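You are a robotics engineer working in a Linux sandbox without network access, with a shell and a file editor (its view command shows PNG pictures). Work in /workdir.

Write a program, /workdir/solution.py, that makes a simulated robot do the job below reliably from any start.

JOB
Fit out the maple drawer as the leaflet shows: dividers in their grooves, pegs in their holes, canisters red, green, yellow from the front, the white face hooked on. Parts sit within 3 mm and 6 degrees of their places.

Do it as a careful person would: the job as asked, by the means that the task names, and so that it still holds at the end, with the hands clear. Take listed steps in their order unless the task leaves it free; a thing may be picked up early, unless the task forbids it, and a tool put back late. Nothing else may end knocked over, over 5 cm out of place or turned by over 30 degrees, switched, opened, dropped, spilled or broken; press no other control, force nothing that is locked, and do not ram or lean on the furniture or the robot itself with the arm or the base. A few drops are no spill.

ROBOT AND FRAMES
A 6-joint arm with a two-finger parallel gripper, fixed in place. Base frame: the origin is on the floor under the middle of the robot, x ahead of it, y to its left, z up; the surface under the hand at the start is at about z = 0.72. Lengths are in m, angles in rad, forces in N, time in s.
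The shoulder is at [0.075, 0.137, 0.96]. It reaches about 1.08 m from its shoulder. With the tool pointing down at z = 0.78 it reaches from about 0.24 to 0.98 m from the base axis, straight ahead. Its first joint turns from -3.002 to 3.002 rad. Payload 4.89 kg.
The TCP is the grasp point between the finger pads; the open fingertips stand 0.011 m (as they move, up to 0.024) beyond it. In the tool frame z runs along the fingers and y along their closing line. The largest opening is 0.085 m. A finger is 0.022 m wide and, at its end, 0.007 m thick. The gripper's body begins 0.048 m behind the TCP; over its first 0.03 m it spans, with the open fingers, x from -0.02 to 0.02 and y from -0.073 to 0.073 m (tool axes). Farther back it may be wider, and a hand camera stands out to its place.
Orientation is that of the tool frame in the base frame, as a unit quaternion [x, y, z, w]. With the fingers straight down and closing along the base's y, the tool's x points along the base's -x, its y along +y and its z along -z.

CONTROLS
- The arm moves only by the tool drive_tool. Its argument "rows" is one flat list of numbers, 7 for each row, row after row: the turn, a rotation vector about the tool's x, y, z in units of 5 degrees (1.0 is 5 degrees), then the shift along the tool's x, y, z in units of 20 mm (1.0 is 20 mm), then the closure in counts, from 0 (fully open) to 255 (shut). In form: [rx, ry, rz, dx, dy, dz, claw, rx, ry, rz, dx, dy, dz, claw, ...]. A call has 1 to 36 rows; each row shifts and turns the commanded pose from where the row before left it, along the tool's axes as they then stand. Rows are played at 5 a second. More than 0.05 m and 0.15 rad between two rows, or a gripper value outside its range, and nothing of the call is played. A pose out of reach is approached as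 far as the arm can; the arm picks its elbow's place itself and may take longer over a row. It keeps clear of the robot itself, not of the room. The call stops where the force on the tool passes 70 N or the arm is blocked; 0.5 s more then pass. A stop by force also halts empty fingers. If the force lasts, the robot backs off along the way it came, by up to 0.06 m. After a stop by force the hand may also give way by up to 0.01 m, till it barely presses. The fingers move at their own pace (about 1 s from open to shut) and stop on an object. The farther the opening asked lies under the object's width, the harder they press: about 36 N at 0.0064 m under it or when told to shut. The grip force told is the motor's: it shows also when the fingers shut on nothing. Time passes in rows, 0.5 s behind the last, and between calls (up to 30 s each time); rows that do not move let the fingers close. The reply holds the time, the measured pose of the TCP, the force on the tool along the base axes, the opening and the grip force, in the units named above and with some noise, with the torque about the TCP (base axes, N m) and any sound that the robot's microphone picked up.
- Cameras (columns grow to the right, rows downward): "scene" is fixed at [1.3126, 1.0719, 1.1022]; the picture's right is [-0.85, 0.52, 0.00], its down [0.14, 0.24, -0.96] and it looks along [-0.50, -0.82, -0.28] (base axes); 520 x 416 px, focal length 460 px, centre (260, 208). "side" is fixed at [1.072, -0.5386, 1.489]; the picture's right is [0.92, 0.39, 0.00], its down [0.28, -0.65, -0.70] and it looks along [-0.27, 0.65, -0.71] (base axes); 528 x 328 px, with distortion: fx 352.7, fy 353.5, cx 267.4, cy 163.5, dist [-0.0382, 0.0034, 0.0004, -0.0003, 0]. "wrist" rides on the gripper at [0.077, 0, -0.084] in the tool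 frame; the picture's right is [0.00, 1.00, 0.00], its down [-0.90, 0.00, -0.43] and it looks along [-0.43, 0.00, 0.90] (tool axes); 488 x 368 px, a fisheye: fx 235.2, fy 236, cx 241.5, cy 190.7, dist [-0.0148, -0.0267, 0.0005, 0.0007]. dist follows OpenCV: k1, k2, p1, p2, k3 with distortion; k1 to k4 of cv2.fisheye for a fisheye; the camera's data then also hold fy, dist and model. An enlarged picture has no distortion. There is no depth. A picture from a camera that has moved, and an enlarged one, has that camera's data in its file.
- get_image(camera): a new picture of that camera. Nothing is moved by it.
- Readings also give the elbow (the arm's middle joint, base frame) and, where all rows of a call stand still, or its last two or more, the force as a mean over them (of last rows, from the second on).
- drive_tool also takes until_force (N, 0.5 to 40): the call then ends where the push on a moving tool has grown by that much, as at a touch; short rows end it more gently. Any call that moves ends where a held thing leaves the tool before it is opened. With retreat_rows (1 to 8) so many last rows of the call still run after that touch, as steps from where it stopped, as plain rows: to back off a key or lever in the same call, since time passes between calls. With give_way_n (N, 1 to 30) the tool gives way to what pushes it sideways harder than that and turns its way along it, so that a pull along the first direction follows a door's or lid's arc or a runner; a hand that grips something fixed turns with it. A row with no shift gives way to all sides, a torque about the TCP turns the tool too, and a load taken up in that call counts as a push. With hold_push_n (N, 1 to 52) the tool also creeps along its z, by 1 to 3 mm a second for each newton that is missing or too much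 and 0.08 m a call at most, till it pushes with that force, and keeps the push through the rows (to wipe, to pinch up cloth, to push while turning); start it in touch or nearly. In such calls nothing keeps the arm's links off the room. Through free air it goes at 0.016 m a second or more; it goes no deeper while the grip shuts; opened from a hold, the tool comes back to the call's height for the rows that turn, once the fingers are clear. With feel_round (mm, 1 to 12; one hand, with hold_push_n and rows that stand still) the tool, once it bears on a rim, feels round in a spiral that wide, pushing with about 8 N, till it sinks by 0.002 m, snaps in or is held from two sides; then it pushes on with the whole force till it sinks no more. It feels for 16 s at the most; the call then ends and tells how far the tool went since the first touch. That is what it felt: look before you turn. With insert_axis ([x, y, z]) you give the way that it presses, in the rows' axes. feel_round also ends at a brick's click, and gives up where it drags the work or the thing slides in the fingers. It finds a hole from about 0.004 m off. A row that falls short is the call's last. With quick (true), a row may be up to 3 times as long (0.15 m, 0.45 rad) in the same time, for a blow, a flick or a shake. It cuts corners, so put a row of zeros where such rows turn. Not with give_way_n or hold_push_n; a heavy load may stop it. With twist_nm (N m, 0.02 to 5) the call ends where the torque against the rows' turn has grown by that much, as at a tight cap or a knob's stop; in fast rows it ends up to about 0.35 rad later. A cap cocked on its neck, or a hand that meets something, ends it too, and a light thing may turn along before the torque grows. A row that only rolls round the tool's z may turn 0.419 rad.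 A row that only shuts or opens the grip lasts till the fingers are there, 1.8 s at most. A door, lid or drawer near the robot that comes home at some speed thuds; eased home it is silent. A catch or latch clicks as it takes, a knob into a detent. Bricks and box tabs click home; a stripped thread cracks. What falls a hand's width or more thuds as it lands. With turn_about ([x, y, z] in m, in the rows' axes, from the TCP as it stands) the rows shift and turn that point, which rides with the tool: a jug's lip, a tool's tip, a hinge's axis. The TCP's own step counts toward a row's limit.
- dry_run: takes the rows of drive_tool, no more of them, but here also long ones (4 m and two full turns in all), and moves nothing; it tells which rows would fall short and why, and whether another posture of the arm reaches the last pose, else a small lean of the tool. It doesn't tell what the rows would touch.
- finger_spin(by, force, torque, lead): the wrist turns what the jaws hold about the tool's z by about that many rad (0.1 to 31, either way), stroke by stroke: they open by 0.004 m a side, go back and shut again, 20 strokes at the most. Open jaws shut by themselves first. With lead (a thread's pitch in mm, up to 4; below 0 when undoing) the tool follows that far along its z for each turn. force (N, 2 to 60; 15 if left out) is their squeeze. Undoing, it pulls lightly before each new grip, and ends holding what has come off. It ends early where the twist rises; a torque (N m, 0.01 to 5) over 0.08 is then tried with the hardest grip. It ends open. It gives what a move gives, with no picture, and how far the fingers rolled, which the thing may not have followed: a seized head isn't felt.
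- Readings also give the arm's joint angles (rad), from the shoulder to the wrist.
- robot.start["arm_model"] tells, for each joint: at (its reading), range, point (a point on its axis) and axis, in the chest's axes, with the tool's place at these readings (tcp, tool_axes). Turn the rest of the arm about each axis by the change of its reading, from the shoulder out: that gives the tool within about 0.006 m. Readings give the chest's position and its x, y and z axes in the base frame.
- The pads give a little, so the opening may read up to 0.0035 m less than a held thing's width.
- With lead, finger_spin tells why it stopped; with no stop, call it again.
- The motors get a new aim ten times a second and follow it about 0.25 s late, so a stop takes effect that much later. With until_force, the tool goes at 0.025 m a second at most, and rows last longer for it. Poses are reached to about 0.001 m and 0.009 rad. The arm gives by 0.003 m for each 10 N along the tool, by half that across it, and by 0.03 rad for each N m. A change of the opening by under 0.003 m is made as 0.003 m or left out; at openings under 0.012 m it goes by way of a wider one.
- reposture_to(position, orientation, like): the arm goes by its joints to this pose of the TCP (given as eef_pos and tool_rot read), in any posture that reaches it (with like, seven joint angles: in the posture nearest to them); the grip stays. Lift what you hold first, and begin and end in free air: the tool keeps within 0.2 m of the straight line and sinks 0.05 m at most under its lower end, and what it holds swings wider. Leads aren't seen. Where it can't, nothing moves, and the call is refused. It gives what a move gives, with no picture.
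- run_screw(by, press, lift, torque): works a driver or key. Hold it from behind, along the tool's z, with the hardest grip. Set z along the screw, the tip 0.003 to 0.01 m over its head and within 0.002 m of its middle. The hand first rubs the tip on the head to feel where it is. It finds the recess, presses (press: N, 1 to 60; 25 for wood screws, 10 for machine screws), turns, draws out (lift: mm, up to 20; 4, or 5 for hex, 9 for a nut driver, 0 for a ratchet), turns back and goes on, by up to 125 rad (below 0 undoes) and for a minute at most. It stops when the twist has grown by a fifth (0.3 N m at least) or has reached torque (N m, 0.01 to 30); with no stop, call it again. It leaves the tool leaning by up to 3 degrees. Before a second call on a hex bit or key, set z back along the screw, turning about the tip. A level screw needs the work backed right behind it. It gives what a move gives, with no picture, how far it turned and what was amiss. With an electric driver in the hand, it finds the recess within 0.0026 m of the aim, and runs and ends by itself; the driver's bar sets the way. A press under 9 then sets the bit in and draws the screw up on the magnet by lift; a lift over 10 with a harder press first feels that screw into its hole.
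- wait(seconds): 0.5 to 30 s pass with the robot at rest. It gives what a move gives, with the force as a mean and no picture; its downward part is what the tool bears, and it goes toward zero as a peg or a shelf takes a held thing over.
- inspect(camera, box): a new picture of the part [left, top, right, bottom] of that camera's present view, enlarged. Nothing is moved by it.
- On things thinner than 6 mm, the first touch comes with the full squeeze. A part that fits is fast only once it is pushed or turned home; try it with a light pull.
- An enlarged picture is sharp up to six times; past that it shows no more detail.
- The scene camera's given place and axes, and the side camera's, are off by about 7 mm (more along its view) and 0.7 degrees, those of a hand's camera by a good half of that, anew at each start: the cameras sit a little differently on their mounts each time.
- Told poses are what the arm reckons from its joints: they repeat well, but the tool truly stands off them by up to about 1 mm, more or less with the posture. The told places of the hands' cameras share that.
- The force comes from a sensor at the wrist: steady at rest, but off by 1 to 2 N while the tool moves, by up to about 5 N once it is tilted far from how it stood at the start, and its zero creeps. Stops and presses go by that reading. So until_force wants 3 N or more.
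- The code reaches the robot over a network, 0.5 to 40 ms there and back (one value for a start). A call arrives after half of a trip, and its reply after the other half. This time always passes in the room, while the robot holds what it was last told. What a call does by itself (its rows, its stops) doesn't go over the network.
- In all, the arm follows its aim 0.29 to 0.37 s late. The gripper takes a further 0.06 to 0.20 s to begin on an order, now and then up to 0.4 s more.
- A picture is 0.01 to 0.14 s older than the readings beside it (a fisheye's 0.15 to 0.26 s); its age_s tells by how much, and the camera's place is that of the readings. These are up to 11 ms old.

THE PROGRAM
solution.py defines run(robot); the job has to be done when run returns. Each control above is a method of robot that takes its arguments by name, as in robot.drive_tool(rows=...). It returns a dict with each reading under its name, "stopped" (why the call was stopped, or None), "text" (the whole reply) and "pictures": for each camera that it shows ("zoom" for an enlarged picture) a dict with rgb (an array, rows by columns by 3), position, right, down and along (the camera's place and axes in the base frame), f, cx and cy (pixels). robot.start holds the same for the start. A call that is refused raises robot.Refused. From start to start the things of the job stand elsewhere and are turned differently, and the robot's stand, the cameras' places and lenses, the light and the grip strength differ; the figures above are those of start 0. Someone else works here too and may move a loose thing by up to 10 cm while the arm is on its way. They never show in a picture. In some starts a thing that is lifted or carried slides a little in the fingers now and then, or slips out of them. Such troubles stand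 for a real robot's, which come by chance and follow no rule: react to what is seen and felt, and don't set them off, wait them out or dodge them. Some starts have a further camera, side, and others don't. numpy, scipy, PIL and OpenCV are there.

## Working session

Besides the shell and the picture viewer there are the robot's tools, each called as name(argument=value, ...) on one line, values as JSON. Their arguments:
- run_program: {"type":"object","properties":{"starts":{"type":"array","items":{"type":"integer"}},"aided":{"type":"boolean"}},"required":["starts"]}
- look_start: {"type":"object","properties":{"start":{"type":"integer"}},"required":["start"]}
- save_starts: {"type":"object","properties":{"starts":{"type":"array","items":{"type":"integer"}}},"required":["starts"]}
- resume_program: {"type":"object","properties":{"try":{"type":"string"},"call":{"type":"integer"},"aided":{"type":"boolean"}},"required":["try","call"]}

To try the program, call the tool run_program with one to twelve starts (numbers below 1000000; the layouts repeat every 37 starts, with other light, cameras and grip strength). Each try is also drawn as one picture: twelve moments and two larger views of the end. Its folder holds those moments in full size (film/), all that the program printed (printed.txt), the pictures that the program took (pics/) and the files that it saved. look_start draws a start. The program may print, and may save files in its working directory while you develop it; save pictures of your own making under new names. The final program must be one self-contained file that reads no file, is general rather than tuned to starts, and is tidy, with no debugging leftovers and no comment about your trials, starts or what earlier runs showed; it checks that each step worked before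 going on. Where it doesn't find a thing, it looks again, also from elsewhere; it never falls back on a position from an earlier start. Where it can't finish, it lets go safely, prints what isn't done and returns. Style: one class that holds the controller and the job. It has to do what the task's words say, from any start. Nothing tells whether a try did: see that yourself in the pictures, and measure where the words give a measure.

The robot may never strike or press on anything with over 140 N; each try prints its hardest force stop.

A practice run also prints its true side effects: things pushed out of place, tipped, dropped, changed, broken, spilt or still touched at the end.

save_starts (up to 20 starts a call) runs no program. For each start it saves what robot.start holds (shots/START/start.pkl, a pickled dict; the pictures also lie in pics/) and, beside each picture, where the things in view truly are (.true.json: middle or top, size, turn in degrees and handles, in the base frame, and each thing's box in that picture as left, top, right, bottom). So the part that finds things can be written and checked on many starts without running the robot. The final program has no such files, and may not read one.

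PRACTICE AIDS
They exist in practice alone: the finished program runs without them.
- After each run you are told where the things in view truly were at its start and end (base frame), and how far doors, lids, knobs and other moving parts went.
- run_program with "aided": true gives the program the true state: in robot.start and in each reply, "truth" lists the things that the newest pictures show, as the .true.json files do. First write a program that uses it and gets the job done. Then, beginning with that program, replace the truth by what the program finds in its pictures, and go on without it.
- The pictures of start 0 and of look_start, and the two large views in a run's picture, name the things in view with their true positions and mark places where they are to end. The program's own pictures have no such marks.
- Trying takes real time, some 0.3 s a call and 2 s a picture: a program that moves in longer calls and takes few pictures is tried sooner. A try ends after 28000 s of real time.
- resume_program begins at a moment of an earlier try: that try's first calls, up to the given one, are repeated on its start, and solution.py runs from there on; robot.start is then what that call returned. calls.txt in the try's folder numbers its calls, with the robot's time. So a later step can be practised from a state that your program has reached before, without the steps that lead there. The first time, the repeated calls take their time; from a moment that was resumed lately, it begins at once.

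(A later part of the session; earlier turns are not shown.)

```bash
cd /workdir && sed -n 840,1260p src/b_class.py; cat src/z_dev.py
```

```text
        raise RuntimeError(f"there is no place to leave the {part.name}")

    def would_help(self, part, *changes):
        """Whether there would be a way to take a part with these (part, pose) changes."""
        before = [(other, other.pose) for other, _ in changes]
        for other, pose in changes:
            other.pose = pose
        choice = self.way_to_take(part)
        for other, pose in before:
            other.pose = pose
        return choice is not None

    def drags(self, part):
        """Poses of the shut fingers on top of a part, each with a shift that both are free to make; short ones first."""
        obstacles, hand, (low, high) = self.obstacles(but=part), hand_beads(0), self.known_table()
        solid = np.concatenate([moved_beads(part.pose, box_beads(box)) for box in (part.body, *part.model.boxes)])
        middle = carried(part.pose, middle_of(part.model))
        top = solid[np.hypot(*(solid[:, :2] - middle[:2]).T) < 12, 2].max()
        tools = [frame(*middle[:2], top, toward, lean) @ frame(z=25, yaw=self.bearing(part.pose) - toward + yaw) @ DOWN
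                 for lean in (0, 15, 28) for toward in range(0, 360 if lean else 1, 45)
                 for yaw in (0, 30, -30, 60, -60, 90, -90, 135, -135)]
        tools = [tool for tool in tools if min(self.room(shifted(tool, z=z), hand, obstacles) for z in (0, 25)) > 2]
        sunk = min(gap(solid, obstacles), 0) - 1.5
        ways = [frame(yaw=heading(self.drawer) + angle)[:2, 0] for angle in range(0, 360, 15)]
        for length in (15, 35, 70, 110, 150):
            steps = np.linspace(0, length, length // 7 + 2)
            ways = [way for way in ways if (low < middle[:2] + length * way).all()
                    and (middle[:2] + length * way < high - (60, 20)).all()
                    and all(gap(solid + (*step * way, 0, 0), obstacles) > sunk for step in steps)]
            for way in sorted(ways, key=lambda way: self.random.random())[:8]:
                tool = next((tool for tool in tools if all(self.room(shifted(tool, *step * way), hand, obstacles) > 2
                                                           for step in steps[::-2])), None)
                if tool is not None:
                    yield tool, length * way

    def drag(self, part, tool, shift):
        """Draws a part along under the shut fingers, following it down if it sinks."""
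        self.aim_fingers(0)
        self.travel(shifted(tool, z=25))
        self.lose(part)
        free, count = self.force, int(np.linalg.norm(shift) / 20) + 1
        for step in range(1, count + 1):
            if not self.pressed(free):
                self.drive([shifted(self.aim, z=tool[2, 3] - 12 - self.aim[2, 3])], pace=3, until_force=3)
                self.drive([shifted(self.aim, z=-2.5)], still=2)
            if not self.drive([shifted(self.aim, *shift / count)], pace=5, still=2, until_force=15):
                break
        part.trail.append(shifted(part.trail[-1], *shift * step / count))
        self.glide([shifted(self.aim, z=25)], pace=12)

    def make_room(self, part):
        """For a part that there is no way to take: moves it, a part that waits next to it, or the leaflet."""
        body = moved_beads(part.pose, box_beads(part.body))
        gaps = [(gap(body, [(other.body, other.pose)]), other) for other in self.parts
                if other is not part and not other.done and other.pose is not None]
        near = [other for distance, other in sorted(gaps, key=lambda item: item[0]) if distance < 60]
        if near and self.has_strayed(part) and self.would_help(part, *((other, None) for other in near)):
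            for other in near:
                choice = self.choose(other, self.grips, None if other.model is part.model else frame())
                if choice:
                    return self.take(other, choice)
        drags = list(self.drags(part)) if self.has_strayed(part) else []
        for tool, shift in drags:
            if self.would_help(part, (part, shifted(part.pose, *shift))):
                return self.drag(part, tool, shift)
        aside = self.leaflet_aside(part)
        if aside is not None:
            return self.move_leaflet(aside)
        if not drags:
            raise RuntimeError(f"there is no way to grip the {part.name}")
        return self.drag(part, *drags[self.random.integers(len(drags))])

    def leaflet_path(self, goal):
        """The leaflet's way to a place: back, along the table, and forward. None if something is in it."""
        back = min(self.leaflet[0, 3], goal[0, 3])
        path = [shifted(pose, x=back - pose[0, 3]) for pose in (self.leaflet, goal)] + [goal]
        stand, things = box_beads(((-96, -210, 0), (98, 210, 6))), self.things()
        needed = min(14.0, gap(moved_beads(self.leaflet, stand), things) - 2,
                     gap(moved_beads(self.leaflet_home, stand), things) - 2)
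        steps = [step for one, other in zip([self.leaflet] + path, path) for step in between(one, other, 8)]
        return path if all(gap(moved_beads(step, stand), things) > needed for step in steps) else None

    def leaflet_aside(self, part):
        """The nearest place for the leaflet that leaves the arm room to take the part, if there is one."""
        def helps(pose):
            self.leaflet = pose
            choice, self.leaflet = self.way_to_take(part), here
            return choice is not None

        here = self.leaflet
        for along in range(160, 401, 40) if helps(shifted(here, z=2000)) else ():
            goals = (shifted(self.leaflet_home, -back, -along) for back in range(0, 121, 10))
            goal = next((goal for goal in goals if self.leaflet_path(goal)), None)
            if (goal is not None and goal[1, 3] < here[1, 3] - 25 and helps(shifted(goal, y=40))
                    and self.leaflet_grip(self.leaflet_path(goal)) is not None):
                return goal
        return None

    def leaflet_grip(self, path):
        """A grip on the leaflet's top edge that the arm can follow along the path."""
        steps = [step for one, other in zip([self.leaflet] + path, path) for step in between(one, other, 6)]
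        for lean, y, turn in product((0, 25, -25), (0, 60, 120, -60, 170), (90, -90)):
            grip = frame(-55, y, 263, pitch=-30.4) @ frame(z=-8, roll=lean) @ frame(yaw=turn) @ DOWN
            arms = [(arm_beads(self.base, step @ grip @ frame(z=-back)), step) for step in steps for back in (0, 60)]
            if all(arm is not None and gap(arm, [(box, step @ pose) for box, pose in self.LEAFLET_BOXES]) > 25
                   for arm, step in arms):
                return grip
        return None

    def move_leaflet(self, goal):
        """Carries the leaflet to that place, just off the table."""
        for _ in range(5):
            self.search_leaflet()
            distance, angle = apart(self.leaflet, goal)
            if distance < 20 and angle < 6:
                return
            path = self.leaflet_path(goal)
            grip = path and self.leaflet_grip(path)
            if grip is None:
                break
            self.aim_fingers(50)
            self.travel(self.leaflet @ grip @ frame(z=-60))
            self.drive([self.leaflet @ grip @ frame(z=-42)])
            if self.drive([self.leaflet @ grip], pace=5, until_force=4):
                self.set_fingers(0)
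                lifted = [shifted(pose, z=4) @ grip for pose in [self.leaflet] + path]
                self.drive(lifted + [goal @ grip], pace=14, still=1)
                self.leaflet = levelled(self.tool @ inv(grip))
            self.set_fingers(50)
            self.drive([self.aim @ frame(z=-60)], pace=20)
        raise RuntimeError("the leaflet could not be moved")

    # ------------------------------------------------------- putting them in

    def stages(self, part):
        """Heights over its place at which a part has to pass something, highest first."""
        if part.kind == "divider":
            return (RIM - FLOOR,) if part.size[0] > 200 else (RIM - FLOOR, 45, 22.5)
        return {"peg": (11,), "canister": (RIM - FLOOR - 4, 42), "face": (19,)}[part.kind]

    def over_place(self, part, way, height, out=0.0):
        """A part's pose at a height over its place. way is a turn, and a lean about the front rim."""
        turn, lean = way
        hinge = frame(106, 0, RIM, pitch=-lean) @ frame(out - 106, 0, height - RIM)
        return self.drawer @ hinge @ part.place @ frame(yaw=turn)

    def release_height(self, part, grip):
        """How high over its place the face is let go, so that the fingers stay off the rim."""
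        if part is not self.face:
            return 0.0
        tips = carried(part.place @ grip, [(x, 0, 24) for x in (-11, 11)])
        return max(RIM + 2 - tips[:, 2].min(), 0.0)

    def placing(self, part, grip):
        """The way in which a part that is held so can be put in, if there is one."""
        turns = {"peg": (0, 90, -90), "canister": (0, 180)}.get(part.kind, (0,))
        ways = [(turn, lean) for lean in (range(0, 13, 2) if part is self.face else (0,)) for turn in turns]
        ways.sort(key=lambda way: (way[1], (self.over_place(part, way, 0) @ grip)[0, 0]))
        obstacles, hand = self.obstacles(but=part), hand_beads(part.size[1] + 8)
        needed = -2 if self.held else 0
        for way in ways:
            out = 11 * (part is self.face)
            places = ((self.release_height(part, grip), 0), (self.stages(part)[0] + 14, out),
                      (RIM - part.place[2, 3] + 16, out))
            if all(self.room(self.over_place(part, way, *place) @ grip, hand, obstacles) > needed for place in places):
                return way
        return None

    def round_the_back(self, goal):
        """Stops that keep a peg from passing over the compartments, which are too narrow for the fingers."""
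        (x, y, _), end = carried(inv(self.drawer), self.aim[:3, 3]), inv(self.drawer) @ goal
        if self.held.kind != "peg" or y > 40 or abs(x) < 112 and y > -162:
            return []
        places = [(-150, -200)] * bool(x > -130) + [(-150, end[1, 3])]
        return [self.drawer @ shifted(end, *(place - end[:2, 3])) for place in places]

    def level(self, part):
        """Presses the held part on the rim, which sets it level and tells how deep it is held."""
        self.travel(self.drawer @ part.ledge @ self.grasp @ frame(z=-25))
        self.track_drawer()
        stand = self.drawer @ part.ledge
        self.drive([stand @ self.grasp @ frame(z=-18)])
        free = self.force
        self.press(13, 14)
        held, pads = self.pose_of(part), frame(*self.grasp[:3, 3])
        grasp = pads @ frame(pitch=-np.degrees(np.arcsin(held[2, 0]))) @ inv(pads) @ self.grasp
        height = (self.tool @ inv(grasp))[2, 3] - stand[2, 3] + 0.5
        bore = self.force[2] - free[2] > 6 and -12 < height < 30
        if bore:
            self.grasp = shifted(grasp, z=height)
        slack = self.grasp[2, 3] - part.size[2]
        if bore and slack > 8:
            self.grip_deeper(part, slack)
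            bore = False
        self.glide([shifted(self.aim, z=20)])
        return bore

    def grip_deeper(self, part, depth):
        """Takes a new hold of a part that stands on the rim, the fingers staying close round it."""
        self.aim, self.held = self.tool, None
        self.set_fingers(part.size[1] + 6)
        self.drive([shifted(self.aim, z=-depth)], pace=5)
        self.set_fingers(0)
        self.held, self.grasp = part, shifted(self.grasp, z=-depth)

    def sight(self, part):
        """Looks at the held part and at the drawer, to tell how they stand to each other."""
        length, width, top = part.size
        held = self.pose_of(part)
        if part.ledge is not None:
            end = max(-length / 2 - 10, -137)
            points = corners(((end, -18, top), (self.grasp[0, 3], 18, top))) + [(end, 0, 0)]
        else:
            points = corners(((-length / 2 - 14, -width / 2 - 14, -8), (length / 2, width / 2 + 14, top)))
        view = self.look(carried(held, points))
        before = view.tool @ inv(self.grasp)
        if part.ledge is not None:
            spread, pads = (3, 0.5, 0.02, 0.01, 0.01, 0.02), before @ frame(*self.grasp[:3, 3])
            pose = fit([view], part.model, before, spread, reaches=(2, 1), pivot=pads).pose
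            pose = slide([view], part.model, pose, 0, 9)
        else:
            spread, pads = (0.7, 0.3, 4, 0.03, 2, 0 if part.kind == "peg" else 0.05), view.tool
            pose = slide([view], part.model, before @ frame(z=-8), 2, 12)
        found = fit([view], part.model, pose, spread, reaches=(2, 1, 0.5, 0.5), pivot=pads)
        if found.quality > 0.3:
            self.grasp = inv(found.pose) @ view.tool
            if part.kind == "divider":
                self.skews.append(-self.grasp[1, 3])
        self.track_drawer()

    def pressed(self, free):
        """Whether the held part bears on something, against the readings in free air."""
        return self.force[2] - free[2] > 2.0

    def wiggle(self, pose, radius):
        """Circles outward round a pose and comes back to it."""
        angles = np.arange(1, 8 * int(np.ceil(radius / 0.7)) + 1) * np.pi / 4
        sizes = np.minimum(radius, 0.6 + radius * angles / angles[-1])
        path = [shifted(pose, size * np.cos(angle), size * np.sin(angle)) for size, angle in zip(sizes, angles)]
        self.drive(path + [pose], still=3)

    def put_in(self, part):
        """Lowers the held part into its place and lets go. Tells whether it went as deep as it should."""
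        out = 8.0 if part is self.face else 0.0
        hover = self.stages(part)[0] + {"divider": 6, "peg": 6, "canister": 9, "face": 12}[part.kind]
        clear = max(hover, RIM - part.place[2, 3] + 14)

        def tool_at(height, out=0.0):
            return self.over_place(part, way, height, out) @ self.grasp

        for attempt in range(5):
            if part.ledge is not None and not self.level(part):
                continue
            way = self.placing(part, self.grasp)
            if way is None:
                break
            # A divider's end shows best beyond the rim, against the table.
            above = self.over_place(part, way, clear, out) @ frame(-34 * (part.kind == "divider")) @ self.grasp
            free = self.force
            self.travel(above, self.round_the_back(above))
            if part.ledge is not None and self.pressed(free):
                self.glide([shifted(self.aim, z=20)])
                continue
            self.sight(part)
            self.glide([tool_at(clear, out), tool_at(hover, out)])
            if clear > hover + 20:
                self.sight(part)
            if out:
                self.drive([tool_at(hover - 3)], pace=3, still=3)
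            if self.pass_stages(part, tool_at, 1.4 + 0.5 * attempt):
                lowest = self.release_height(part, self.grasp)
                self.drive([tool_at(lowest - (0 if out else 3))], pace=5, still=2, until_force=14)
                short = self.tool[2, 3] - tool_at(lowest)[2, 3]
                if short < min(self.stages(part)[-1] / 2.5, 10):
                    self.let_go(part, self.over_place(part, (way[0], 0), 0), tool_at(max(hover, 45)))
                    return abs(short) < 2
            self.glide([tool_at(hover), tool_at(clear + 10, out)], pace=12)
        self.rest = frame()
        raise RuntimeError(f"the {part.name} did not go in")

    def pass_stages(self, part, tool_at, radius):
        """Goes a little past each narrow place, and feels for the way where the part bears on an edge."""
        free = self.force
        for height in self.stages(part):
            self.drive([tool_at(height + 2.5), tool_at(height - 3)], pace=7, still=3)
            if self.pressed(free):
                self.wiggle(tool_at(height - 3), radius)
                self.drive([tool_at(height - 4.5)], still=3)
                if self.pressed(free):
                    return False
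        return True

    def let_go(self, part, pose, above, opening=None):
        self.held, part.pose = None, pose
        part.trail.append(pose)
        self.set_fingers(opening or self.opening + 9)
        self.glide([above], pace=30)

    def feel_height(self, part):
        """Presses on a part with the shut fingers. Tells how far it stands above its place."""
        top = (-22 if part in self.dividers[3:] else 0, 0, part.size[2])
        tips = grip_at(top[0], top[2] - 3)
        way = self.placing(part, tips)
        if way is None:
            raise RuntimeError(f"the {part.name} can't be felt")
        touch = rigid(carried(self.drawer @ part.place, top), (self.over_place(part, way, 0) @ tips)[:3, :3])
        self.aim_fingers(0)
        self.travel(touch @ frame(z=-48))
        self.press(8, 14)
        height = carried(self.tool, (0, 0, 24))[2] - touch[2, 3]
        self.glide([touch @ frame(z=-48)])
        return height

    def settle_face(self):
        """Eases the face to and fro till its hooks are down in their notches. Tells whether they are."""
        for reach in (2.5, 3.5, 4.5, None):
            height, above = self.feel_height(self.face), self.aim
            if height < 2.5 or reach is None:
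                return abs(height) < 2.5
            self.set_fingers(self.face.size[1] + 14)
            self.glide([above @ frame(z=36 - max(height - 6, 0))], pace=8)
            self.set_fingers(0)
            rest = shifted(self.aim, z=-4)
            self.drive([rest @ frame(x) for x in (0, reach, -reach, 0)] + [shifted(rest, z=-3)], pace=1, still=2)
            self.set_fingers(self.face.size[1] + 14)
            self.glide([above])

    # ------------------------------------------------------------- the job

    def shows_in_place(self, part):
        """Whether a picture from here shows the part where it was put."""
        view = self.look_round(part.pose, part.size[0] / 2 + 12, part.size[1] / 2 + 12, part.size[2])
        spread = (1.5, 1.5, 0.3, 0.05, 0.05, 0 if part.kind == "peg" else 1.5)
        found = fit([view], part.model, part.pose, spread, reaches=(3, 1.5, 0.7, 0.5), blockers=self.blockers(part))
        distance, angle = apart(found.pose, part.pose)
        return found.quality > 0.4 and distance < 3 and angle < 5

    def is_seated(self, part, went_deep):
        """Checks a part that was just put in: by sight, and by touch where that leaves a doubt."""
        if part is self.face:
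            return self.settle_face()
        if self.shows_in_place(part) and (went_deep or part.kind == "canister"):
            return True
        return part.kind != "canister" and abs(self.feel_height(part)) < 2

    def work_on(self, part):
        """Takes the next step that a part needs, which may be with another that is in its way."""
        held, lost = self.held, [other for other in self.parts if other.pose is None and other.trail]
        if held and self.rest is not None:
            self.set_down(held, self.rest)
        elif held:
            held.done = self.is_seated(held, self.put_in(held))
            if not held.done:
                self.lose(held)
        elif lost or part.pose is None:
            self.locate(lost[0] if lost else part)
        elif choice := self.way_to_take(part):
            self.take(part, choice)
        else:
            self.make_room(part)

    def fit_part(self, part):
        self.setbacks = 0
        for _ in range(40):
            try:
                self.work_on(part)
            except RuntimeError as trouble:
                print(f"{part.name}: {trouble}")
                self.setbacks += 1
                if self.held and self.rest is None and self.setbacks % 3 == 0:
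                    self.rest = frame()
            if part.done or self.setbacks > 6:
                break
        return part.done

    def tidy_up(self):
        if self.held:
            self.set_down(self.held, frame() if self.rest is None else self.rest)
        if self.leaflet_home is not None and apart(self.leaflet, self.leaflet_home)[0] > 20:
            self.move_leaflet(self.leaflet_home)

    def run(self):
        try:
            self.survey()
            for part in self.parts:
                if not part.done and not self.fit_part(part):
                    break
            self.tidy_up()
        except RuntimeError as trouble:
            print(trouble)
        self.rise(100)
        missing = [part.name for part in self.parts if not part.done]
        print("Not done: " + ", ".join(missing) if missing else "The drawer is fitted out.")


def run(robot):
    DrawerFitter(robot).run()


# ======== development hooks ========
import pickle, time, traceback
LOG = []; STATES = {}; RESUME = None
def _show(P):
    e = Rotation.from_matrix(P[:3, :3]).as_euler('ZYX', degrees=True); return '(%.2f %.2f %.2f|%.2f %.2f %.2f)' % (*P[:3, 3], *e)
def _slim(v):
    return {k: x for k, x in vars(v).items() if k != 'image'}
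_fit = fit
def fit(views, model, pose, spread, *a, **k):
    k = {**dict(zip(('reaches', 'blockers', 'pivot'), a)), **k}
    r = _fit(views, model, pose, spread, **k)
    if QUIET: return r
    LOG.append(dict(kind='fit', views=[_slim(v) for v in views], model=vars(model), pose=pose, spread=spread, k=k, out=r.pose, quality=r.quality))
    if VERBOSE: print('    fit', model.colour, [v.n for v in views], 'q%.2f' % r.quality, _show(r.pose), 'd', _show(inv(pose) @ r.pose))
    return r
_scan = scan
def scan(view, model, around, reach, turns, count=3):
    r = _scan(view, model, around, reach, turns, count)
    LOG.append(dict(kind='scan', views=[_slim(view)], model=vars(model), pose=around, reach=reach, turns=turns, out=r[0][1], all=r))
    if VERBOSE: print('    scan', model.colour, view.n, [round(s, 2) for s, _ in r], _show(r[0][1]))
    return r
VERBOSE = True; QUIET = False
_hunt, _rwu = hunt, right_way_up
def hunt(views, model, *a):
    global QUIET; QUIET = True; t = time.process_time(); r = _hunt(views, model, *a); QUIET = False
    LOG.append(dict(kind='hunt', views=[_slim(v) for v in views], model=vars(model), args=a, out=r[0][1], all=r, k={'blockers': as_blockers(a[2] + a[3])}))
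    print('  hunt', [v.n for v in views], [round(s, 2) for s, _ in r[:4]], _show(r[0][1]), '%.0fs' % (time.process_time() - t)); return r
def right_way_up(views, model, pose, blockers):
    global QUIET; QUIET = True; r = _rwu(views, model, pose, blockers); QUIET = False
    LOG.append(dict(kind='flip', views=[_slim(v) for v in views], model=vars(model), pose=pose, out=r.pose, quality=r.quality, k={'blockers': blockers}))
    print('  flip q%.2f' % r.quality, _show(r.pose)); return r
class Spy:
    def __init__(s, robot): s.robot, s.start, s.Refused, s.n, s.t, s.truth = robot, robot.start, robot.Refused, 0, robot.start['time'], robot.start.get('truth')
    def __getattr__(s, name):
        def call(**k):
            r = getattr(s.robot, name)(**k); s.n += 1; s.t = r.get('time', s.t)
            if r.get('truth'): s.truth = r['truth']
            if name == 'inspect': s.pic = r['pictures']['zoom']
            elif 'eef_pos' in r:
                print('  #%d t%.1f %s%s' % (s.n, s.t, name if name != 'drive_tool' else '%dr' % (len(k['rows']) // 7), ''.join(' %s=%s' % i for i in k.items() if i[0] != 'rows')), np.round(np.array(r['eef_pos']) * 1000, 1), 'F', r.get('mean force', r['contact_force']), 'T', r['torque'], 'w%.1f' % (1000 * r['gripper_width']), (r['stopped'] or '')[:70], *[l for l in r['text'].split('\n') if 'sound' in l or 'heard' in l or 'felt' in l])
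            return r
        return call
def _wrap(name):
    f = getattr(DrawerFitter, name)
    def g(self, *a, **k):
        if name in ('fit_part', 'find_strayed', 'make_room'):
            STATES[self.robot.n] = pickle.dumps({k: v for k, v in vars(self).items() if k not in ('robot', 'play')}); print('STATE', self.robot.n)
        print('>', name, *[x.name for x in a if hasattr(x, 'name')], 't%.0f' % self.robot.t); r = f(self, *a, **k)
        if name in ('sight', 'level'): print('  grasp', _show(self.grasp @ DOWN), 'drawer', _show(self.drawer), r, 'held', _show(self.pose_of(self.held)))
        if name == 'sight' and self.robot.truth:
            t = min(self.robot.truth, key=lambda t: np.linalg.norm(1000 * np.array(t['centre']) - self.tool[:3, 3])); print('  TRUTH', t['name'], t['centre'], t['yaw'], t['tilt'], t['foot_top_z'])
        if name == 'survey': print('  drawer', _show(self.drawer), 'lens', _show(self.lens), 'leaflet', _show(self.leaflet), 'mount', _show(self.mount))
        if name in ('shows_in_place', 'check_place'): print('  =', r, 'q%.2f' % LOG[-1]['quality'], _show(inv(LOG[-1]['pose']) @ LOG[-1]['out']))
        if name == 'search_leaflet': print('  leaflet', _show(self.leaflet), [(t['centre'], t['yaw']) for t in self.robot.truth or [] if t['name'] == 'leaflet'])
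        if name == 'take': print('  took' if self.held else '  not taken', 'cost %.0f open %.0f slant %.0f' % (a[1].cost, a[1].opening, slant(a[1].pose @ a[1].grip)), 'grip', _show(a[1].grip @ DOWN), 'rest', a[1].rest is not None and _show(a[1].rest))
        if name == 'drag': print('  dragged', _show(a[1]), np.round(a[2]))
        if name == 'set_down': print('  left', _show(a[0].trail[-1]))
        if name in ('study', 'set_down') and self.robot.truth:
            P = a[0].pose if a[0].pose is not None else a[1] if name == 'study' else a[0].trail[-1]; c = carried(P, np.mean(a[0].body, 0))
            ts = [t for t in self.robot.truth if a[0].name.split()[-1] in t['name'] or a[0].kind in t['name']]; ts = [t for t in ts if 'block' not in t['name'] and 'rack' not in t['name'] and 'rest' not in t['name']]
            if ts:
                t = min(ts, key=lambda t: np.linalg.norm(1000 * np.array(t['centre']) - c))
                print('  CHECK', a[0].name, r, 'rel', np.round(carried(inv(self.drawer), c)), 'tilt %.0f' % np.degrees(np.arccos(np.clip(P[2, 2], -1, 1))), '|', t['name'], 'err', np.round(c - 1000 * np.array(t['centre']), 1), 'tilt', t['tilt'])
        return r
    setattr(DrawerFitter, name, g)
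for _n in ('survey', 'locate', 'take', 'put_in', 'sight', 'wiggle', 'level', 'fit_part', 'is_seated', 'let_go', 'make_room', 'drag', 'move_leaflet', 'find_strayed', 'study', 'set_down', 'settle_face', 'grip_deeper', 'search_drawer', 'search_leaflet', 'shows_in_place', 'check_place'):
    if hasattr(DrawerFitter, _n): _wrap(_n)
_look = DrawerFitter.look
PICS = {}
def _look2(self, *a, **k):
    v = _look(self, *a, **k); v.n = self.robot.n; PICS[v.n] = cv2.imencode('.png', self.robot.pic['rgb'])[1]; return v
DrawerFitter.look = _look2
def run(robot):
    import sys; out = sys.stdout; sys.stdout = open('dev.txt', 'w', buffering=1)
    spy = Spy(robot); t = time.time()
    if RESUME:
        job = DrawerFitter.__new__(DrawerFitter); vars(job).update(pickle.loads(__import__('zlib').decompress(__import__('base64').b64decode(RESUME[1])))); job.robot = spy; spy.n = RESUME[0]; DrawerFitter.survey = lambda s: None
    else:
        job = DrawerFitter(spy); job.fisheye = {**job.fisheye, 'rgb': np.zeros_like(job.fisheye['rgb'][:, :, :1])}
    try:
        PLAN(job)
    except Exception:
        traceback.print_exc(file=__import__('sys').stdout); print('TRUTH', spy.truth)
    pickle.dump((LOG, PICS), open('log.pkl', 'wb')); pickle.dump(STATES, open('states.pkl', 'wb'))
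    sys.stdout.close(); sys.stdout = out; print(*[l[:110] for l in open('dev.txt') if l[0] not in ' >S' and not l.startswith('TRUTH')][-6:], sep='')
    print('END t%.0f real %.0f done' % (spy.t, time.time() - t), ''.join('x' if p.done else '-' for p in job.parts))
```

```bash
cd /workdir && cat dl.sh mkD.sh planD.py build.py; ls runs | tail -20
```

```text
#!/bin/bash
# dl.sh RUN [pattern] : drop summary; only parts with trouble
python3 - "$@" <<'P'
import sys,re
txt=open(f'runs/{sys.argv[1]}/dev.txt').read(); print('==',sys.argv[1])
for blk in re.split(r'(?m)^(?=> fit_part)',txt)[1:]:
    if len(sys.argv)>2 and not re.search(sys.argv[2],blk.split('\n')[0]): continue
    L=[]
    for l in blk.split('\n'):
        if re.match(r'> fit_part|  hunt|  CHECK|  took|  not taken|  dragged|  left|  = None|[A-Za-z]',l) and not re.match('TRUTH|Traceback|STATE|solution.py',l):
            l=re.sub(r'(\.\d)\d',r'\1',l) if not l.startswith('  hunt') else re.sub(r'\[(\d+),.*?\] \[([-\d.]+).*',r'\1:\2',l)
            l=re.sub(r'\.0\b','',l); l=re.sub(r' +',' ',l); l=re.sub(r'\| [a-z ]+ err','| err',l); l=re.sub(r'CHECK .*? (True|False|None)',r'\1',l)
            if l.startswith(' hunt') and L and L[-1].startswith(' hunt'): L[-1]+=l[5:]
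            elif not L or L[-1]!=l: L.append(l)
    if len(L)>2: print('\n'.join(l[:130] for l in L[:int(sys.argv[3]) if len(sys.argv)>3 else 16]), '...' if len(L)>16 else '')
P
#!/bin/bash
# mkD.sh "{'divider':.6}" [RUN CALL]
sed "s/KINDS_PLACEHOLDER/$1/" planD.py > /tmp/planD.py; python3 build.py /tmp/planD.py $2 $3
KINDS = KINDS_PLACEHOLDER
def PLAN(job):
    play = job.play; todo = {}
    def dropping(rows, **o):
        p = job.held
        if p and p.name in todo and not o and job.rest is None:
            moving = [i for i, r in enumerate(rows) if any(abs(v) > 1e-3 for v in r[:6])]
            if todo[p.name] < len(moving):
                i = moving[todo.pop(p.name)]; job.aim_fingers(job.opening + 14); job.held = None
                play(rows[:i] + [[*r[:6], job.claw] for r in rows[i:i + 4]] + [[0] * 6 + [job.claw]] * 2)
                job.aim, job.readings = job.tool, 0; p.trail.append(job.tool @ inv(job.grasp)); p.pose = None
                raise RuntimeError('DROPPED')
            todo[p.name] -= len(moving)
        return play(rows, **o)
    job.play = dropping
    job.survey()
    rnd = np.random.default_rng(int(job.drawer[0, 3] * 1000) % 100000)
    if not RESUME:
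        for p in job.parts:
            if rnd.random() < KINDS.get(p.kind, 0): todo[p.name] = int(rnd.integers(1, 12))
    print(' todo', todo)
    for p in job.parts:
        if not p.done and not job.fit_part(p):
            print('FAILED', p.name)
            if job.held: break
        if not todo and not job.held and not RESUME: break
    job.tidy_up()
import sys,pickle,zlib,base64
"""build.py [dev|planX.py] [RUN CALL]"""
src=open('/workdir/src/a_geometry.py').read()+open('/workdir/src/b_class.py').read()
if len(sys.argv)>1:
    src+=open('/workdir/src/z_dev.py').read()+('\ndef PLAN(job): job.run()\n' if sys.argv[1]=='dev' else '\n'+open(sys.argv[1]).read())
if len(sys.argv)>2:
    st=pickle.load(open(f'/workdir/runs/{sys.argv[2]}/states.pkl','rb'))[int(sys.argv[3])]
    src+='\nRESUME = (%s, %r)\n'%(sys.argv[3],base64.b64encode(zlib.compress(st)))
open('/workdir/solution.py','w').write(src); compile(src,'solution.py','exec')
024_start72
024_start73
025_start43
025_start44
025_start45
025_start46
025_start47
025_start48
025_start49
025_start50
025_start51
025_start52
025_start53
025_start54
026_start43
026_start45
026_start47
026_start49
026_start52
026_start54
```

```bash
cd /workdir && for s in 43 45 47 49 52 54; do echo "=== $s"; grep -c . runs/026_start$s/dev.txt; grep -v '^[ >S]' runs/026_start$s/dev.txt | cut -c1-130 | uniq -c | head -40; done
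```

```text
=== 43
1162
      1 long notched divider: DROPPED
      1 back short divider: DROPPED
      1 front short divider: DROPPED
      1 peg 3: DROPPED
      1 peg 4: DROPPED
      1 red canister: DROPPED
      1 green canister: DROPPED
      6 green canister: the fingers did not shut on the green canister
      1 FAILED green canister
      1 yellow canister: DROPPED
=== 45
1321
      1 long notched divider: DROPPED
      1 second plain divider: DROPPED
      1 back short divider: DROPPED
      1 peg 4: DROPPED
      1 peg 5: DROPPED
      1 FAILED peg 5
      1 green canister: DROPPED
      1 yellow canister: DROPPED
=== 47
1367
      1 back short divider: DROPPED
      1 peg 2: DROPPED
      1 peg 2: the peg 2 slipped out of the fingers
      1 peg 5: DROPPED
      1 peg 6: DROPPED
      1 red canister: DROPPED
      1 green canister: DROPPED
      2 green canister: the fingers did not shut on the green canister
      1 yellow canister: DROPPED
=== 49
1251
      1 first plain divider: DROPPED
      1 second plain divider: DROPPED
      1 peg 5: DROPPED
      1 red canister: DROPPED
      1 green canister: DROPPED
      1 yellow canister: DROPPED
      6 yellow canister: the yellow canister was not found
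      1 FAILED yellow canister
      7 white face: the yellow canister was not found
      1 FAILED white face
=== 52
1330
      1 second plain divider: DROPPED
      1 back short divider: DROPPED
      1 peg 3: DROPPED
      1 peg 5: DROPPED
      1 peg 6: DROPPED
      1 red canister: DROPPED
      1 green canister: DROPPED
      1 yellow canister: DROPPED
      1 white face: DROPPED
      6 white face: the white face was not found
      1 FAILED white face
=== 54
1587
      1 long notched divider: DROPPED
      1 second plain divider: DROPPED
      1 second plain divider: the second plain divider was not found
      1 back short divider: DROPPED
      1 front short divider: DROPPED
      1 peg 1: DROPPED
      2 peg 1: the fingers did not shut on the peg 1
      1 peg 2: DROPPED
      1 peg 6: DROPPED
      1 red canister: DROPPED
      1 red canister: the fingers did not shut on the red canister
      1 green canister: DROPPED
      1 yellow canister: DROPPED
      6 yellow canister: the fingers did not shut on the yellow canister
      1 FAILED yellow canister
```

```bash
cd /workdir && for s in 43 47; do ./dl.sh 026_start$s . 10; done
```

```text
== 026_start43
> fit_part long notched divider t31
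 took cost 0 open 20 slant 0 grip (0 0 41|0 0 0) rest False
long notched divider: DROPPED
 hunt 28:0.3 36:0.39
 True rel [ 47. -267. 28.] tilt 1 | err [-0.3 -1.3 0.5] tilt 0
 took cost 0 open 20 slant 1 grip (0 0 41|0 0 0) rest False 
> fit_part back short divider t162
 took cost 3 open 20 slant 0 grip (-22 0 41|0 0 0) rest False
back short divider: DROPPED
 hunt 112:0.51 120:0.48
 True rel [ 33. -346. 28.] tilt 0 | err [ 0.1 -0.9 -0.2] tilt 0
 took cost 3 open 20 slant 0 grip (-22 0 41|0 0 0) rest False 
> fit_part front short divider t248
 took cost 3 open 20 slant 0 grip (-22 0 41|0 0 0) rest False
front short divider: DROPPED
 hunt 160:0.56 168:0.46
 True rel [ 30. -387. 27.] tilt 1 | err [-0.2 -1.6 -0.6] tilt 0
 took cost 3 open 20 slant 1 grip (-22 0 41|0 0 0) rest False 
> fit_part peg 3 t380
 took cost 0 open 32 slant 0 grip (0 0 63|0 0 0) rest False
peg 3: DROPPED
 hunt 242:0.98 250:0.98
 True rel [-156. -283. 23.] tilt 91 | err [ 0.1 -1.6 -0.4] tilt 90
 took cost 25 open 23 slant 1 grip (-19.8 0 19.4|0 -90 0) rest (-33 0 8|0 90 0)
 left (592.8 -316.8 728|148 90 0)
 None rel [-249. -378. 8.] tilt 90 | err [ 1.8 -0.3 0. ] tilt 90
 took cost 58 open 30 slant 31 grip (22.2 8.1 45.6|20 60 -0) rest (0 0 0|0 0 0)
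 left (564.8 -319.3 720|-57.5 0 0) 
> fit_part peg 4 t500
 took cost 0 open 32 slant 0 grip (0 0 63|0 0 0) rest False
peg 4: DROPPED
 hunt 304:0.54 312:0.55
 True rel [-142. -204. 47.] tilt 0 | err [ 0.1 -0.7 -1.5] tilt 0
 took cost 0 open 32 slant 0 grip (0 0 63|0 0 0) rest False 
> fit_part red canister t608
 took cost 0 open 72 slant 0 grip (0 0 68.5|0 0 0) rest False
red canister: DROPPED
 hunt 379:0.59 387:0.65
 True rel [ 5. 394. 34.] tilt 0 | err [-0.7 -1.6 0. ] tilt 0
 took cost 0 open 72 slant 0 grip (0 0 68.5|0 0 0) rest False 
> fit_part green canister t681
 = None q0 (0 -2.5 0|0.7 0 0)
 not taken cost 0 open 72 slant 0 grip (0 0 68.5|0 0 0) rest False
 took cost 0 open 72 slant 0 grip (0 0 68.5|0 0 0) rest False
green canister: DROPPED
 hunt 424:0.75 432:0.61
 True rel [-136. 340. 25.] tilt 89 | err [ 0.8 -0.9 -1.1] tilt 90
green canister: the fingers did not shut on the green canister
 hunt 448:0.73 456:0.63
 True rel [-136. 341. 25.] tilt 89 | err [ 0. -1.3 -1.2] tilt 90 ...
> fit_part yellow canister t974
 hunt 568:0.73 576:0.64
 True rel [-133. 342. 25.] tilt 89 | err [ 0.6 -1.4 -1.2] tilt 90
 = None q0 (0.1 10.2 0|0.1 -0 0)
 not taken cost 32 open 85 slant 43 grip (-0 -15 59|90 -43 -0) rest (0 0 0|0 0 0)
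 = None q0 (-0.5 4.3 0|-0.4 0 0)
 not taken cost 32 open 85 slant 43 grip (-0 -15 59|90 -43 -0) rest (0 0 0|0 0 0)
 hunt 592:0.6 600:0.73
 True rel [148. 323. 34.] tilt 1 | err [-0.1 -0.9 0.5] tilt 0
 took cost 32 open 85 slant 34 grip (0 0 59|12 -35 0) rest (0 0 0|0 0 0) ...
== 026_start47
> fit_part back short divider t133
 took cost 3 open 20 slant 0 grip (-22 0 41|0 0 0) rest False
back short divider: DROPPED
 hunt 100:1.12 108:1.08
 True rel [ 49. -328. 23.] tilt 90 | err [ 0.1 -1.1 -0.6] tilt 90
 took cost 30 open 52 slant 15 grip (-48.8 20.1 22.5|15 -0 -90) rest (0 22.5 82|0 0 90)
 left (867.5 -54 801.9|0.1 -0 90)
 None rel [ -0. -156. 82.] tilt 90 | err [ 0.6 -0.5 -0.1] tilt 90
 took cost 58 open 43 slant 62 grip (-22 16.9 48.2|0 0 -28) rest False 
> fit_part peg 2 t301
 took cost 1 open 32 slant 0 grip (0 0 63|0 0 0) rest False
peg 2: DROPPED
 hunt 203:0.9 211:0.97
 True rel [-147. 105. 8.] tilt 90 | err [ 0.5 -0.8 -0.3] tilt 90
 dragged (719.4 189.8 760.6|-167 0 -180) [-15. 4.]
 hunt 225:0.83 233:0.86
 True rel [-152. 108. 7.] tilt 90 | err [ 0. -1.5 -0.6] tilt 90
 dragged (714 193.1 760.3|-166.7 0 -180) [-11. -11.]
 hunt 247:0.88 255:0.97 ...
> fit_part peg 5 t860
 took cost 0 open 32 slant 0 grip (0 0 63|0 0 0) rest False
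peg 5: DROPPED
 hunt 458:0.51 466:0.53
 True rel [ -90. -289. 38.] tilt 0 | err [ 1. -0.3 -1.5] tilt 0
 took cost 0 open 32 slant 0 grip (0 0 63|0 0 0) rest False 
> fit_part peg 6 t930
 took cost 0 open 32 slant 0 grip (0 0 63|0 0 0) rest False
peg 6: DROPPED
 hunt 502:0.66 510:0.7
 True rel [-189. -177. 7.] tilt 91 | err [ 0.5 -1.2 -0.6] tilt 90
 dragged (684.2 -92.7 759.5|167.7 -14.6 -176.8) [11. 11.]
 hunt 524:0.96 532:0.78
 True rel [-188. -175. 8.] tilt 91 | err [ 0.6 -1.5 0.2] tilt 90
 dragged (685.3 -90.9 760.3|167.9 -14.6 -176.8) [ 4. -14.]
 hunt 546:0.9 554:0.83 ...
> fit_part red canister t1261
 took cost 13 open 72 slant 10 grip (-2 0 70.5|0 -10 0) rest False
red canister: DROPPED
 hunt 655:0.33 663:0.24
 True rel [ 31. 197. 38.] tilt 8 | err [ 0.6 -0.6 1. ] tilt 9
 took cost 4 open 78 slant 8 grip (0 0 41.1|-90 0 0) rest (0 0 0|0 0 0)
 left (814.5 458.1 720|177.8 0 0)
 None rel [-50. 378. 34.] tilt 0 | err [ 0.6 -1.9 0. ] tilt 0
 took cost 0 open 72 slant 0 grip (0 0 68.5|0 0 0) rest False 
> fit_part green canister t1355
 took cost 0 open 72 slant 0 grip (0 0 68.5|0 0 0) rest False
green canister: DROPPED
 hunt 705:0.5 713:0.64
 True rel [-144. 416. 25.] tilt 88 | err [ 0.7 -1. -0.6] tilt 90
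green canister: the fingers did not shut on the green canister
 hunt 729:0.51 737:0.59
 True rel [-144. 416. 25.] tilt 89 | err [ 0.8 0. -1. ] tilt 90
green canister: the fingers did not shut on the green canister
 hunt 753:0.58 761:0.66 ...
> fit_part yellow canister t1563
 took cost 49 open 85 slant 35 grip (2.4 -7.6 59|108 -35 0) rest (0 0 0|0 0 0)
 left (814.5 458.1 720|-76.6 0 0)
 None rel [-51. 379. 34.] tilt 0 | err [-7.4 -1.9 0. ] tilt 0
 not taken cost 3 open 72 slant 0 grip (0 0 68.5|0 0 0) rest False
 took cost 3 open 72 slant 0 grip (0 0 68.5|0 0 0) rest False
yellow canister: DROPPED
 hunt 825:0.32 833:0.26
 True rel [-49. 197. 101.] tilt 50 | err [ 0.6 -0.7 0.4] tilt 49
 took cost 17 open 72 slant 50 grip (0 0 68.5|0 0 0) rest False 
```

```bash
cd /workdir && ./dl.sh 026_start52 . 14; ./dl.sh 026_start54 . 14
```

```text
== 026_start52
> fit_part second plain divider t89
 took cost 0 open 20 slant 0 grip (0 0 41|0 0 0) rest False
second plain divider: DROPPED
 hunt 73:0.57 81:0.72
 True rel [ -32. -117. 71.] tilt 91 | err [-0.6 -1. 0.1] tilt 90
 took cost 59 open 43 slant 62 grip (-30 -16.9 48.2|0 0 28) rest False 
> fit_part back short divider t189
 took cost 3 open 20 slant 0 grip (-22 0 41|0 0 0) rest False
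back short divider: DROPPED
 hunt 125:0.6 133:0.52
 True rel [ 100. -393. 27.] tilt 1 | err [-0.5 -0.4 -0.1] tilt 0
 took cost 4 open 20 slant 1 grip (-22 0 41|0 0 0) rest False 
> fit_part peg 3 t434
peg 3: DROPPED
 hunt 264:0.6 272:0.5
 True rel [-137. -381. 36.] tilt 0 | err [ 0.2 -1.3 -1.8] tilt 0
 took cost 0 open 32 slant 0 grip (0 0 63|0 0 0) rest False 
> fit_part peg 5 t527
 took cost 0 open 32 slant 0 grip (0 0 63|0 0 0) rest False
peg 5: DROPPED
 hunt 324:1.07 332:0.9
 True rel [-170. -135. 7.] tilt 91 | err [-0. -0.6 -0.1] tilt 90
 took cost 23 open 30 slant 1 grip (-18.9 0 38.6|0 -90 0) rest (-33 0 8|0 90 0)
 left (498.3 -217.9 728|51.8 90 0)
 None rel [-237. -374. 7.] tilt 90 | err [ 0.7 -1. 0. ] tilt 90
 took cost 37 open 30 slant 30 grip (-20.6 0 44.1|0 -60 0) rest (0 0 0|0 0 0)
 left (498.7 -211.9 720|51.6 0 0)
 None rel [-257. -394. 32.] tilt 0 | err [ 2.7 -2. 0. ] tilt 0
 took cost 0 open 32 slant 0 grip (0 0 63|0 0 0) rest False 
> fit_part peg 6 t637
 took cost 0 open 32 slant 0 grip (0 0 63|0 0 0) rest False
peg 6: DROPPED
 hunt 385:1.04 393:0.93
 True rel [-163. -175. 7.] tilt 92 | err [ 0.7 -1.3 -0.3] tilt 90
 took cost 27 open 30 slant 13 grip (-20.7 0 19.7|180 -75 180) rest (-33 0 8|0 90 0)
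 left (531.1 -198.1 728|169.2 90 0)
 None rel [-258. -374. 7.] tilt 90 | err [1.7 1. 0. ] tilt 90
 took cost 34 open 30 slant 30 grip (20.6 0 44.1|0 60 0) rest (0 0 0|0 0 0)
 left (518.7 -191.9 720|-10.9 0 0)
 None rel [-238. -374. 32.] tilt 0 | err [-0.3 -1. 0. ] tilt 0
 took cost 0 open 32 slant 0 grip (0 0 63|0 0 0) rest False 
> fit_part red canister t758
 took cost 14 open 72 slant 10 grip (-2 0 70.5|0 -10 0) rest False
red canister: DROPPED
 hunt 447:0.76 455:0.63
 True rel [ 7. 341. 33.] tilt 1 | err [-1.2 -0.2 0.6] tilt 0
 took cost 0 open 72 slant 1 grip (0 0 68.5|0 0 0) rest False 
> fit_part green canister t832
 took cost 0 open 72 slant 0 grip (0 0 68.5|0 0 0) rest False
green canister: DROPPED
 hunt 487:0.75 495:0.53
 True rel [-172. 377. 32.] tilt 1 | err [-0.6 -0.7 -0.4] tilt 0
 took cost 1 open 72 slant 1 grip (0 0 68.5|0 0 0) rest False 
> fit_part yellow canister t907
 took cost 26 open 85 slant 43 grip (0 0 59|12 -43 0) rest (0 0 0|0 0 0)
 left (738.7 568 720|14.1 0 0)
 None rel [-28. 388. 32.] tilt 0 | err [-1.3 -1. 0. ] tilt 0
 took cost 0 open 72 slant 0 grip (0 0 68.5|0 0 0) rest False
yellow canister: DROPPED
 hunt 548:0.19 556:0.2
 True rel [-73. 208. 35.] tilt 97 | err [-1.1 -0.3 0.1] tilt 96
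 took cost 31 open 66 slant 37 grip (28.5 0 26.8|0 60 0) rest (0 0 0|0 0 0)
 left (538.7 548 720|109 0 0)
 None rel [-228. 365. 33.] tilt 0 | err [1.7 0. 0. ] tilt 0
 took cost 2 open 72 slant 0 grip (0 0 68.5|0 0 0) rest False 
> fit_part white face t1055
 took cost 0 open 40 slant 0 grip (0 0 90|0 0 0) rest False
white face: DROPPED
 hunt 598:-0.01 606:0.01 614:0.01 622:0.05 630:-0
 False rel [ -8. 250. 41.] tilt 84 | err [-1.6 -1. 6.8] tilt 84
 hunt 638:0.02 646:0.02
white face: the white face was not found
 hunt 655:0 663:0.01 671:0.01 679:0.01 687:0.01 695:0.01
white face: the white face was not found
 hunt 704:0.01 712:0.01 720:0 728:0.05 736:0
 False rel [ -8. 250. 41.] tilt 97 | err [-1.7 -1.1 6.5] tilt 84
 hunt 744:0.02 752:0.01
white face: the white face was not found
 hunt 761:-0.01 769:0 777:0.01 785:0.01 793:0.02 801:0.02 ...
== 026_start54
> fit_part long notched divider t29
 took cost 0 open 20 slant 0 grip (0 0 41|0 0 0) rest False
long notched divider: DROPPED
 hunt 28:0.25 36:0.39
 True rel [ 60. -261. 43.] tilt 0 | err [-0.1 -0.2 0.9] tilt 0
 took cost 0 open 20 slant 0 grip (0 0 41|0 0 0) rest False 
> fit_part second plain divider t132
 took cost 0 open 20 slant 0 grip (0 0 41|0 0 0) rest False
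second plain divider: DROPPED
 hunt 96:0.01 104:0.01 112:0.06 120:0.03
 False rel [ 2. -156. 122.] tilt 21 | err [ 0.3 0.3 21.9] tilt 0
 hunt 128:0.55 136:0.18
 False rel [232. 51. 15.] tilt 114 | err [231.2 78.2 -14.9] tilt 0
 hunt 144:0.54 152:0.12
 False rel [230. -92. 22.] tilt 119 | err [228.6 0.9 -8. ] tilt 0
 hunt 160:0.62 168:0.1
 False rel [232. 117. 15.] tilt 69 | err [231.2 144.4 -15.1] tilt 0
second plain divider: the second plain divider was not found
 hunt 177:0.02 185:0.08
 True rel [ 1. -156. 100.] tilt 2 | err [-0.7 -0.3 -0.1] tilt 0 
> fit_part back short divider t389
 took cost 3 open 20 slant 0 grip (-22 0 41|0 0 0) rest False
back short divider: DROPPED
 hunt 221:0.42 229:0.41
 True rel [ 69. -349. 28.] tilt 1 | err [-0.7 0.1 -0. ] tilt 0
 took cost 3 open 20 slant 1 grip (-22 0 41|0 0 0) rest False 
> fit_part front short divider t468
 took cost 3 open 20 slant 0 grip (-22 0 41|0 0 0) rest False
front short divider: DROPPED
 hunt 267:0.63 275:0.48
 True rel [ -63. -360. 31.] tilt 171 | err [ 0.2 -0.3 -0.3] tilt 170
 took cost 14 open 22 slant 9 grip (0 0 0.9|-0 0 180) rest (0 17.2 31.9|0 0 130)
 left (670.3 -171 751.9|123.7 0 130)
 None rel [ -30. -392. 18.] tilt 130 | err [ 8.6 5.5 13.5] tilt 90
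 hunt 294:1.51 302:1.33
 True rel [ -39. -398. 4.] tilt 91 | err [-0.1 -0.2 -0. ] tilt 90
 took cost 25 open 59 slant 1 grip (-0 20.2 22.5|0 0 -90) rest (0 22.5 82|0 0 90)
 left (714.6 97.5 801.9|0 -0 89.9)
 None rel [ 0. -156. 82.] tilt 90 | err [ 0.7 0.1 -0. ] tilt 90
 took cost 58 open 43 slant 62 grip (-22 16.9 48.2|0 0 -28) rest False 
> fit_part peg 1 t638
 took cost 0 open 32 slant 0 grip (0 0 63|0 0 0) rest False
peg 1: DROPPED
 hunt 358:1.05 366:1.01
 True rel [-154. -120. 8.] tilt 91 | err [-0.3 -0.1 0.3] tilt 90
peg 1: the fingers did not shut on the peg 1
 hunt 382:0.94 390:0.77
 True rel [-143. -120. 8.] tilt 90 | err [-0.1 -0.3 0.2] tilt 90
 dragged (572 116.3 761.1|-171.3 0 -180) [-11. -11.]
 hunt 404:0.88 412:0.89
 True rel [-141. -128. 8.] tilt 91 | err [-0.8 -0.5 0.4] tilt 90
 dragged (574.3 108.1 761.4|-172.3 0 -180) [-14. 4.]
 hunt 426:0.86 434:0.96
 True rel [-148. -126. 9.] tilt 91 | err [-0.1 -0.8 0.5] tilt 90 ...
> fit_part peg 2 t1065
 took cost 0 open 32 slant 0 grip (0 0 63|0 0 0) rest False
peg 2: DROPPED
 hunt 555:0.9 563:0.8
 True rel [-157. 33. 8.] tilt 90 | err [-0.3 -0.2 0.1] tilt 90
 took cost 69 open 30 slant 32 grip (-23.1 -8.4 59.4|20 -60 0) rest (0 0 0|0 0 0)
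 left (544.6 238.5 720|65.9 0 0)
 None rel [-170. 9. 33.] tilt 0 | err [ 0.6 -0.5 0. ] tilt 0
 took cost 0 open 32 slant 0 grip (0 0 63|0 0 0) rest False 
> fit_part peg 6 t1215
 = None q0 (1 -0.5 -0|-0 -0 0)
 not taken cost 0 open 32 slant 0 grip (0 0 63|0 0 0) rest False
 hunt 660:0.32 668:0.8
 True rel [ -84. -459. 8.] tilt 90 | err [-1.3 -0.4 0.2] tilt 90
 took cost 35 open 30 slant 30 grip (-20.4 0 44|0 -60 0) rest (0 0 0|0 0 0)
 left (664.6 -201.4 720|27.3 0 0)
 None rel [ -53. -432. 33.] tilt 0 | err [-1.4 0.5 0. ] tilt 0
 took cost 0 open 32 slant 0 grip (0 0 63|0 0 0) rest False
peg 6: DROPPED
 hunt 694:0.94 702:0.93
 True rel [-147. -52. 8.] tilt 90 | err [-0.2 -0.5 -0.3] tilt 90
 dragged (568.9 184.1 760.6|-164 0 -180) [-13. 7.]
 hunt 716:0.87 724:0.96 ...
> fit_part red canister t1523
 took cost 2 open 72 slant 0 grip (0 0 68.5|0 0 0) rest False
red canister: DROPPED
 hunt 799:0.18 807:0.27
 True rel [ 69. 182. 106.] tilt 47 | err [-0.2 0.8 0.4] tilt 46
red canister: the fingers did not shut on the red canister
 hunt 823:0.2 831:0.26
 True rel [ 69. 182. 106.] tilt 47 | err [-0.3 0.9 0.1] tilt 46
 took cost 12 open 78 slant 2 grip (-0 -9.8 43.8|90 -45 0) rest (0 0 0|0 0 0)
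 left (664.6 598.5 720|41.3 0 0)
 None rel [-49. 368. 34.] tilt 0 | err [-1.4 0.5 0. ] tilt 0
 took cost 4 open 72 slant 0 grip (0 0 68.5|0 0 0) rest False 
> fit_part green canister t1666
 took cost 0 open 72 slant 0 grip (0 0 68.5|0 0 0) rest False
green canister: DROPPED
 hunt 873:0.71 881:0.56
 True rel [-162. 351. 25.] tilt 90 | err [ 0.1 0.4 -1.4] tilt 90
 took cost 23 open 78 slant 30 grip (0 3.8 46|-90 -60 0) rest (0 0 0|0 0 0)
 left (544.6 598.5 720|-133.8 0 0)
 None rel [-170. 369. 34.] tilt 0 | err [-1.4 0.5 0. ] tilt 0
 took cost 0 open 72 slant 0 grip (0 0 68.5|0 0 0) rest False 
> fit_part yellow canister t1760
 took cost 27 open 72 slant 20 grip (-4.1 0 72.5|0 -20 0) rest False
yellow canister: DROPPED
 hunt 923:0.51 931:0.54
 True rel [ 88. 359. 27.] tilt 90 | err [-0.3 0.5 1.1] tilt 90
yellow canister: the fingers did not shut on the yellow canister
 hunt 947:0.67 955:0.7
 True rel [ 89. 359. 27.] tilt 90 | err [-0.3 -0. 0.9] tilt 90
yellow canister: the fingers did not shut on the yellow canister
 hunt 971:0.7 979:0.71
 True rel [ 90. 359. 27.] tilt 90 | err [ 0. -0.1 0.7] tilt 90
yellow canister: the fingers did not shut on the yellow canister
 hunt 995:0.69 1003:0.76
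 True rel [ 90. 358. 27.] tilt 90 | err [-0.7 -0.2 0.7] tilt 90 ...
```

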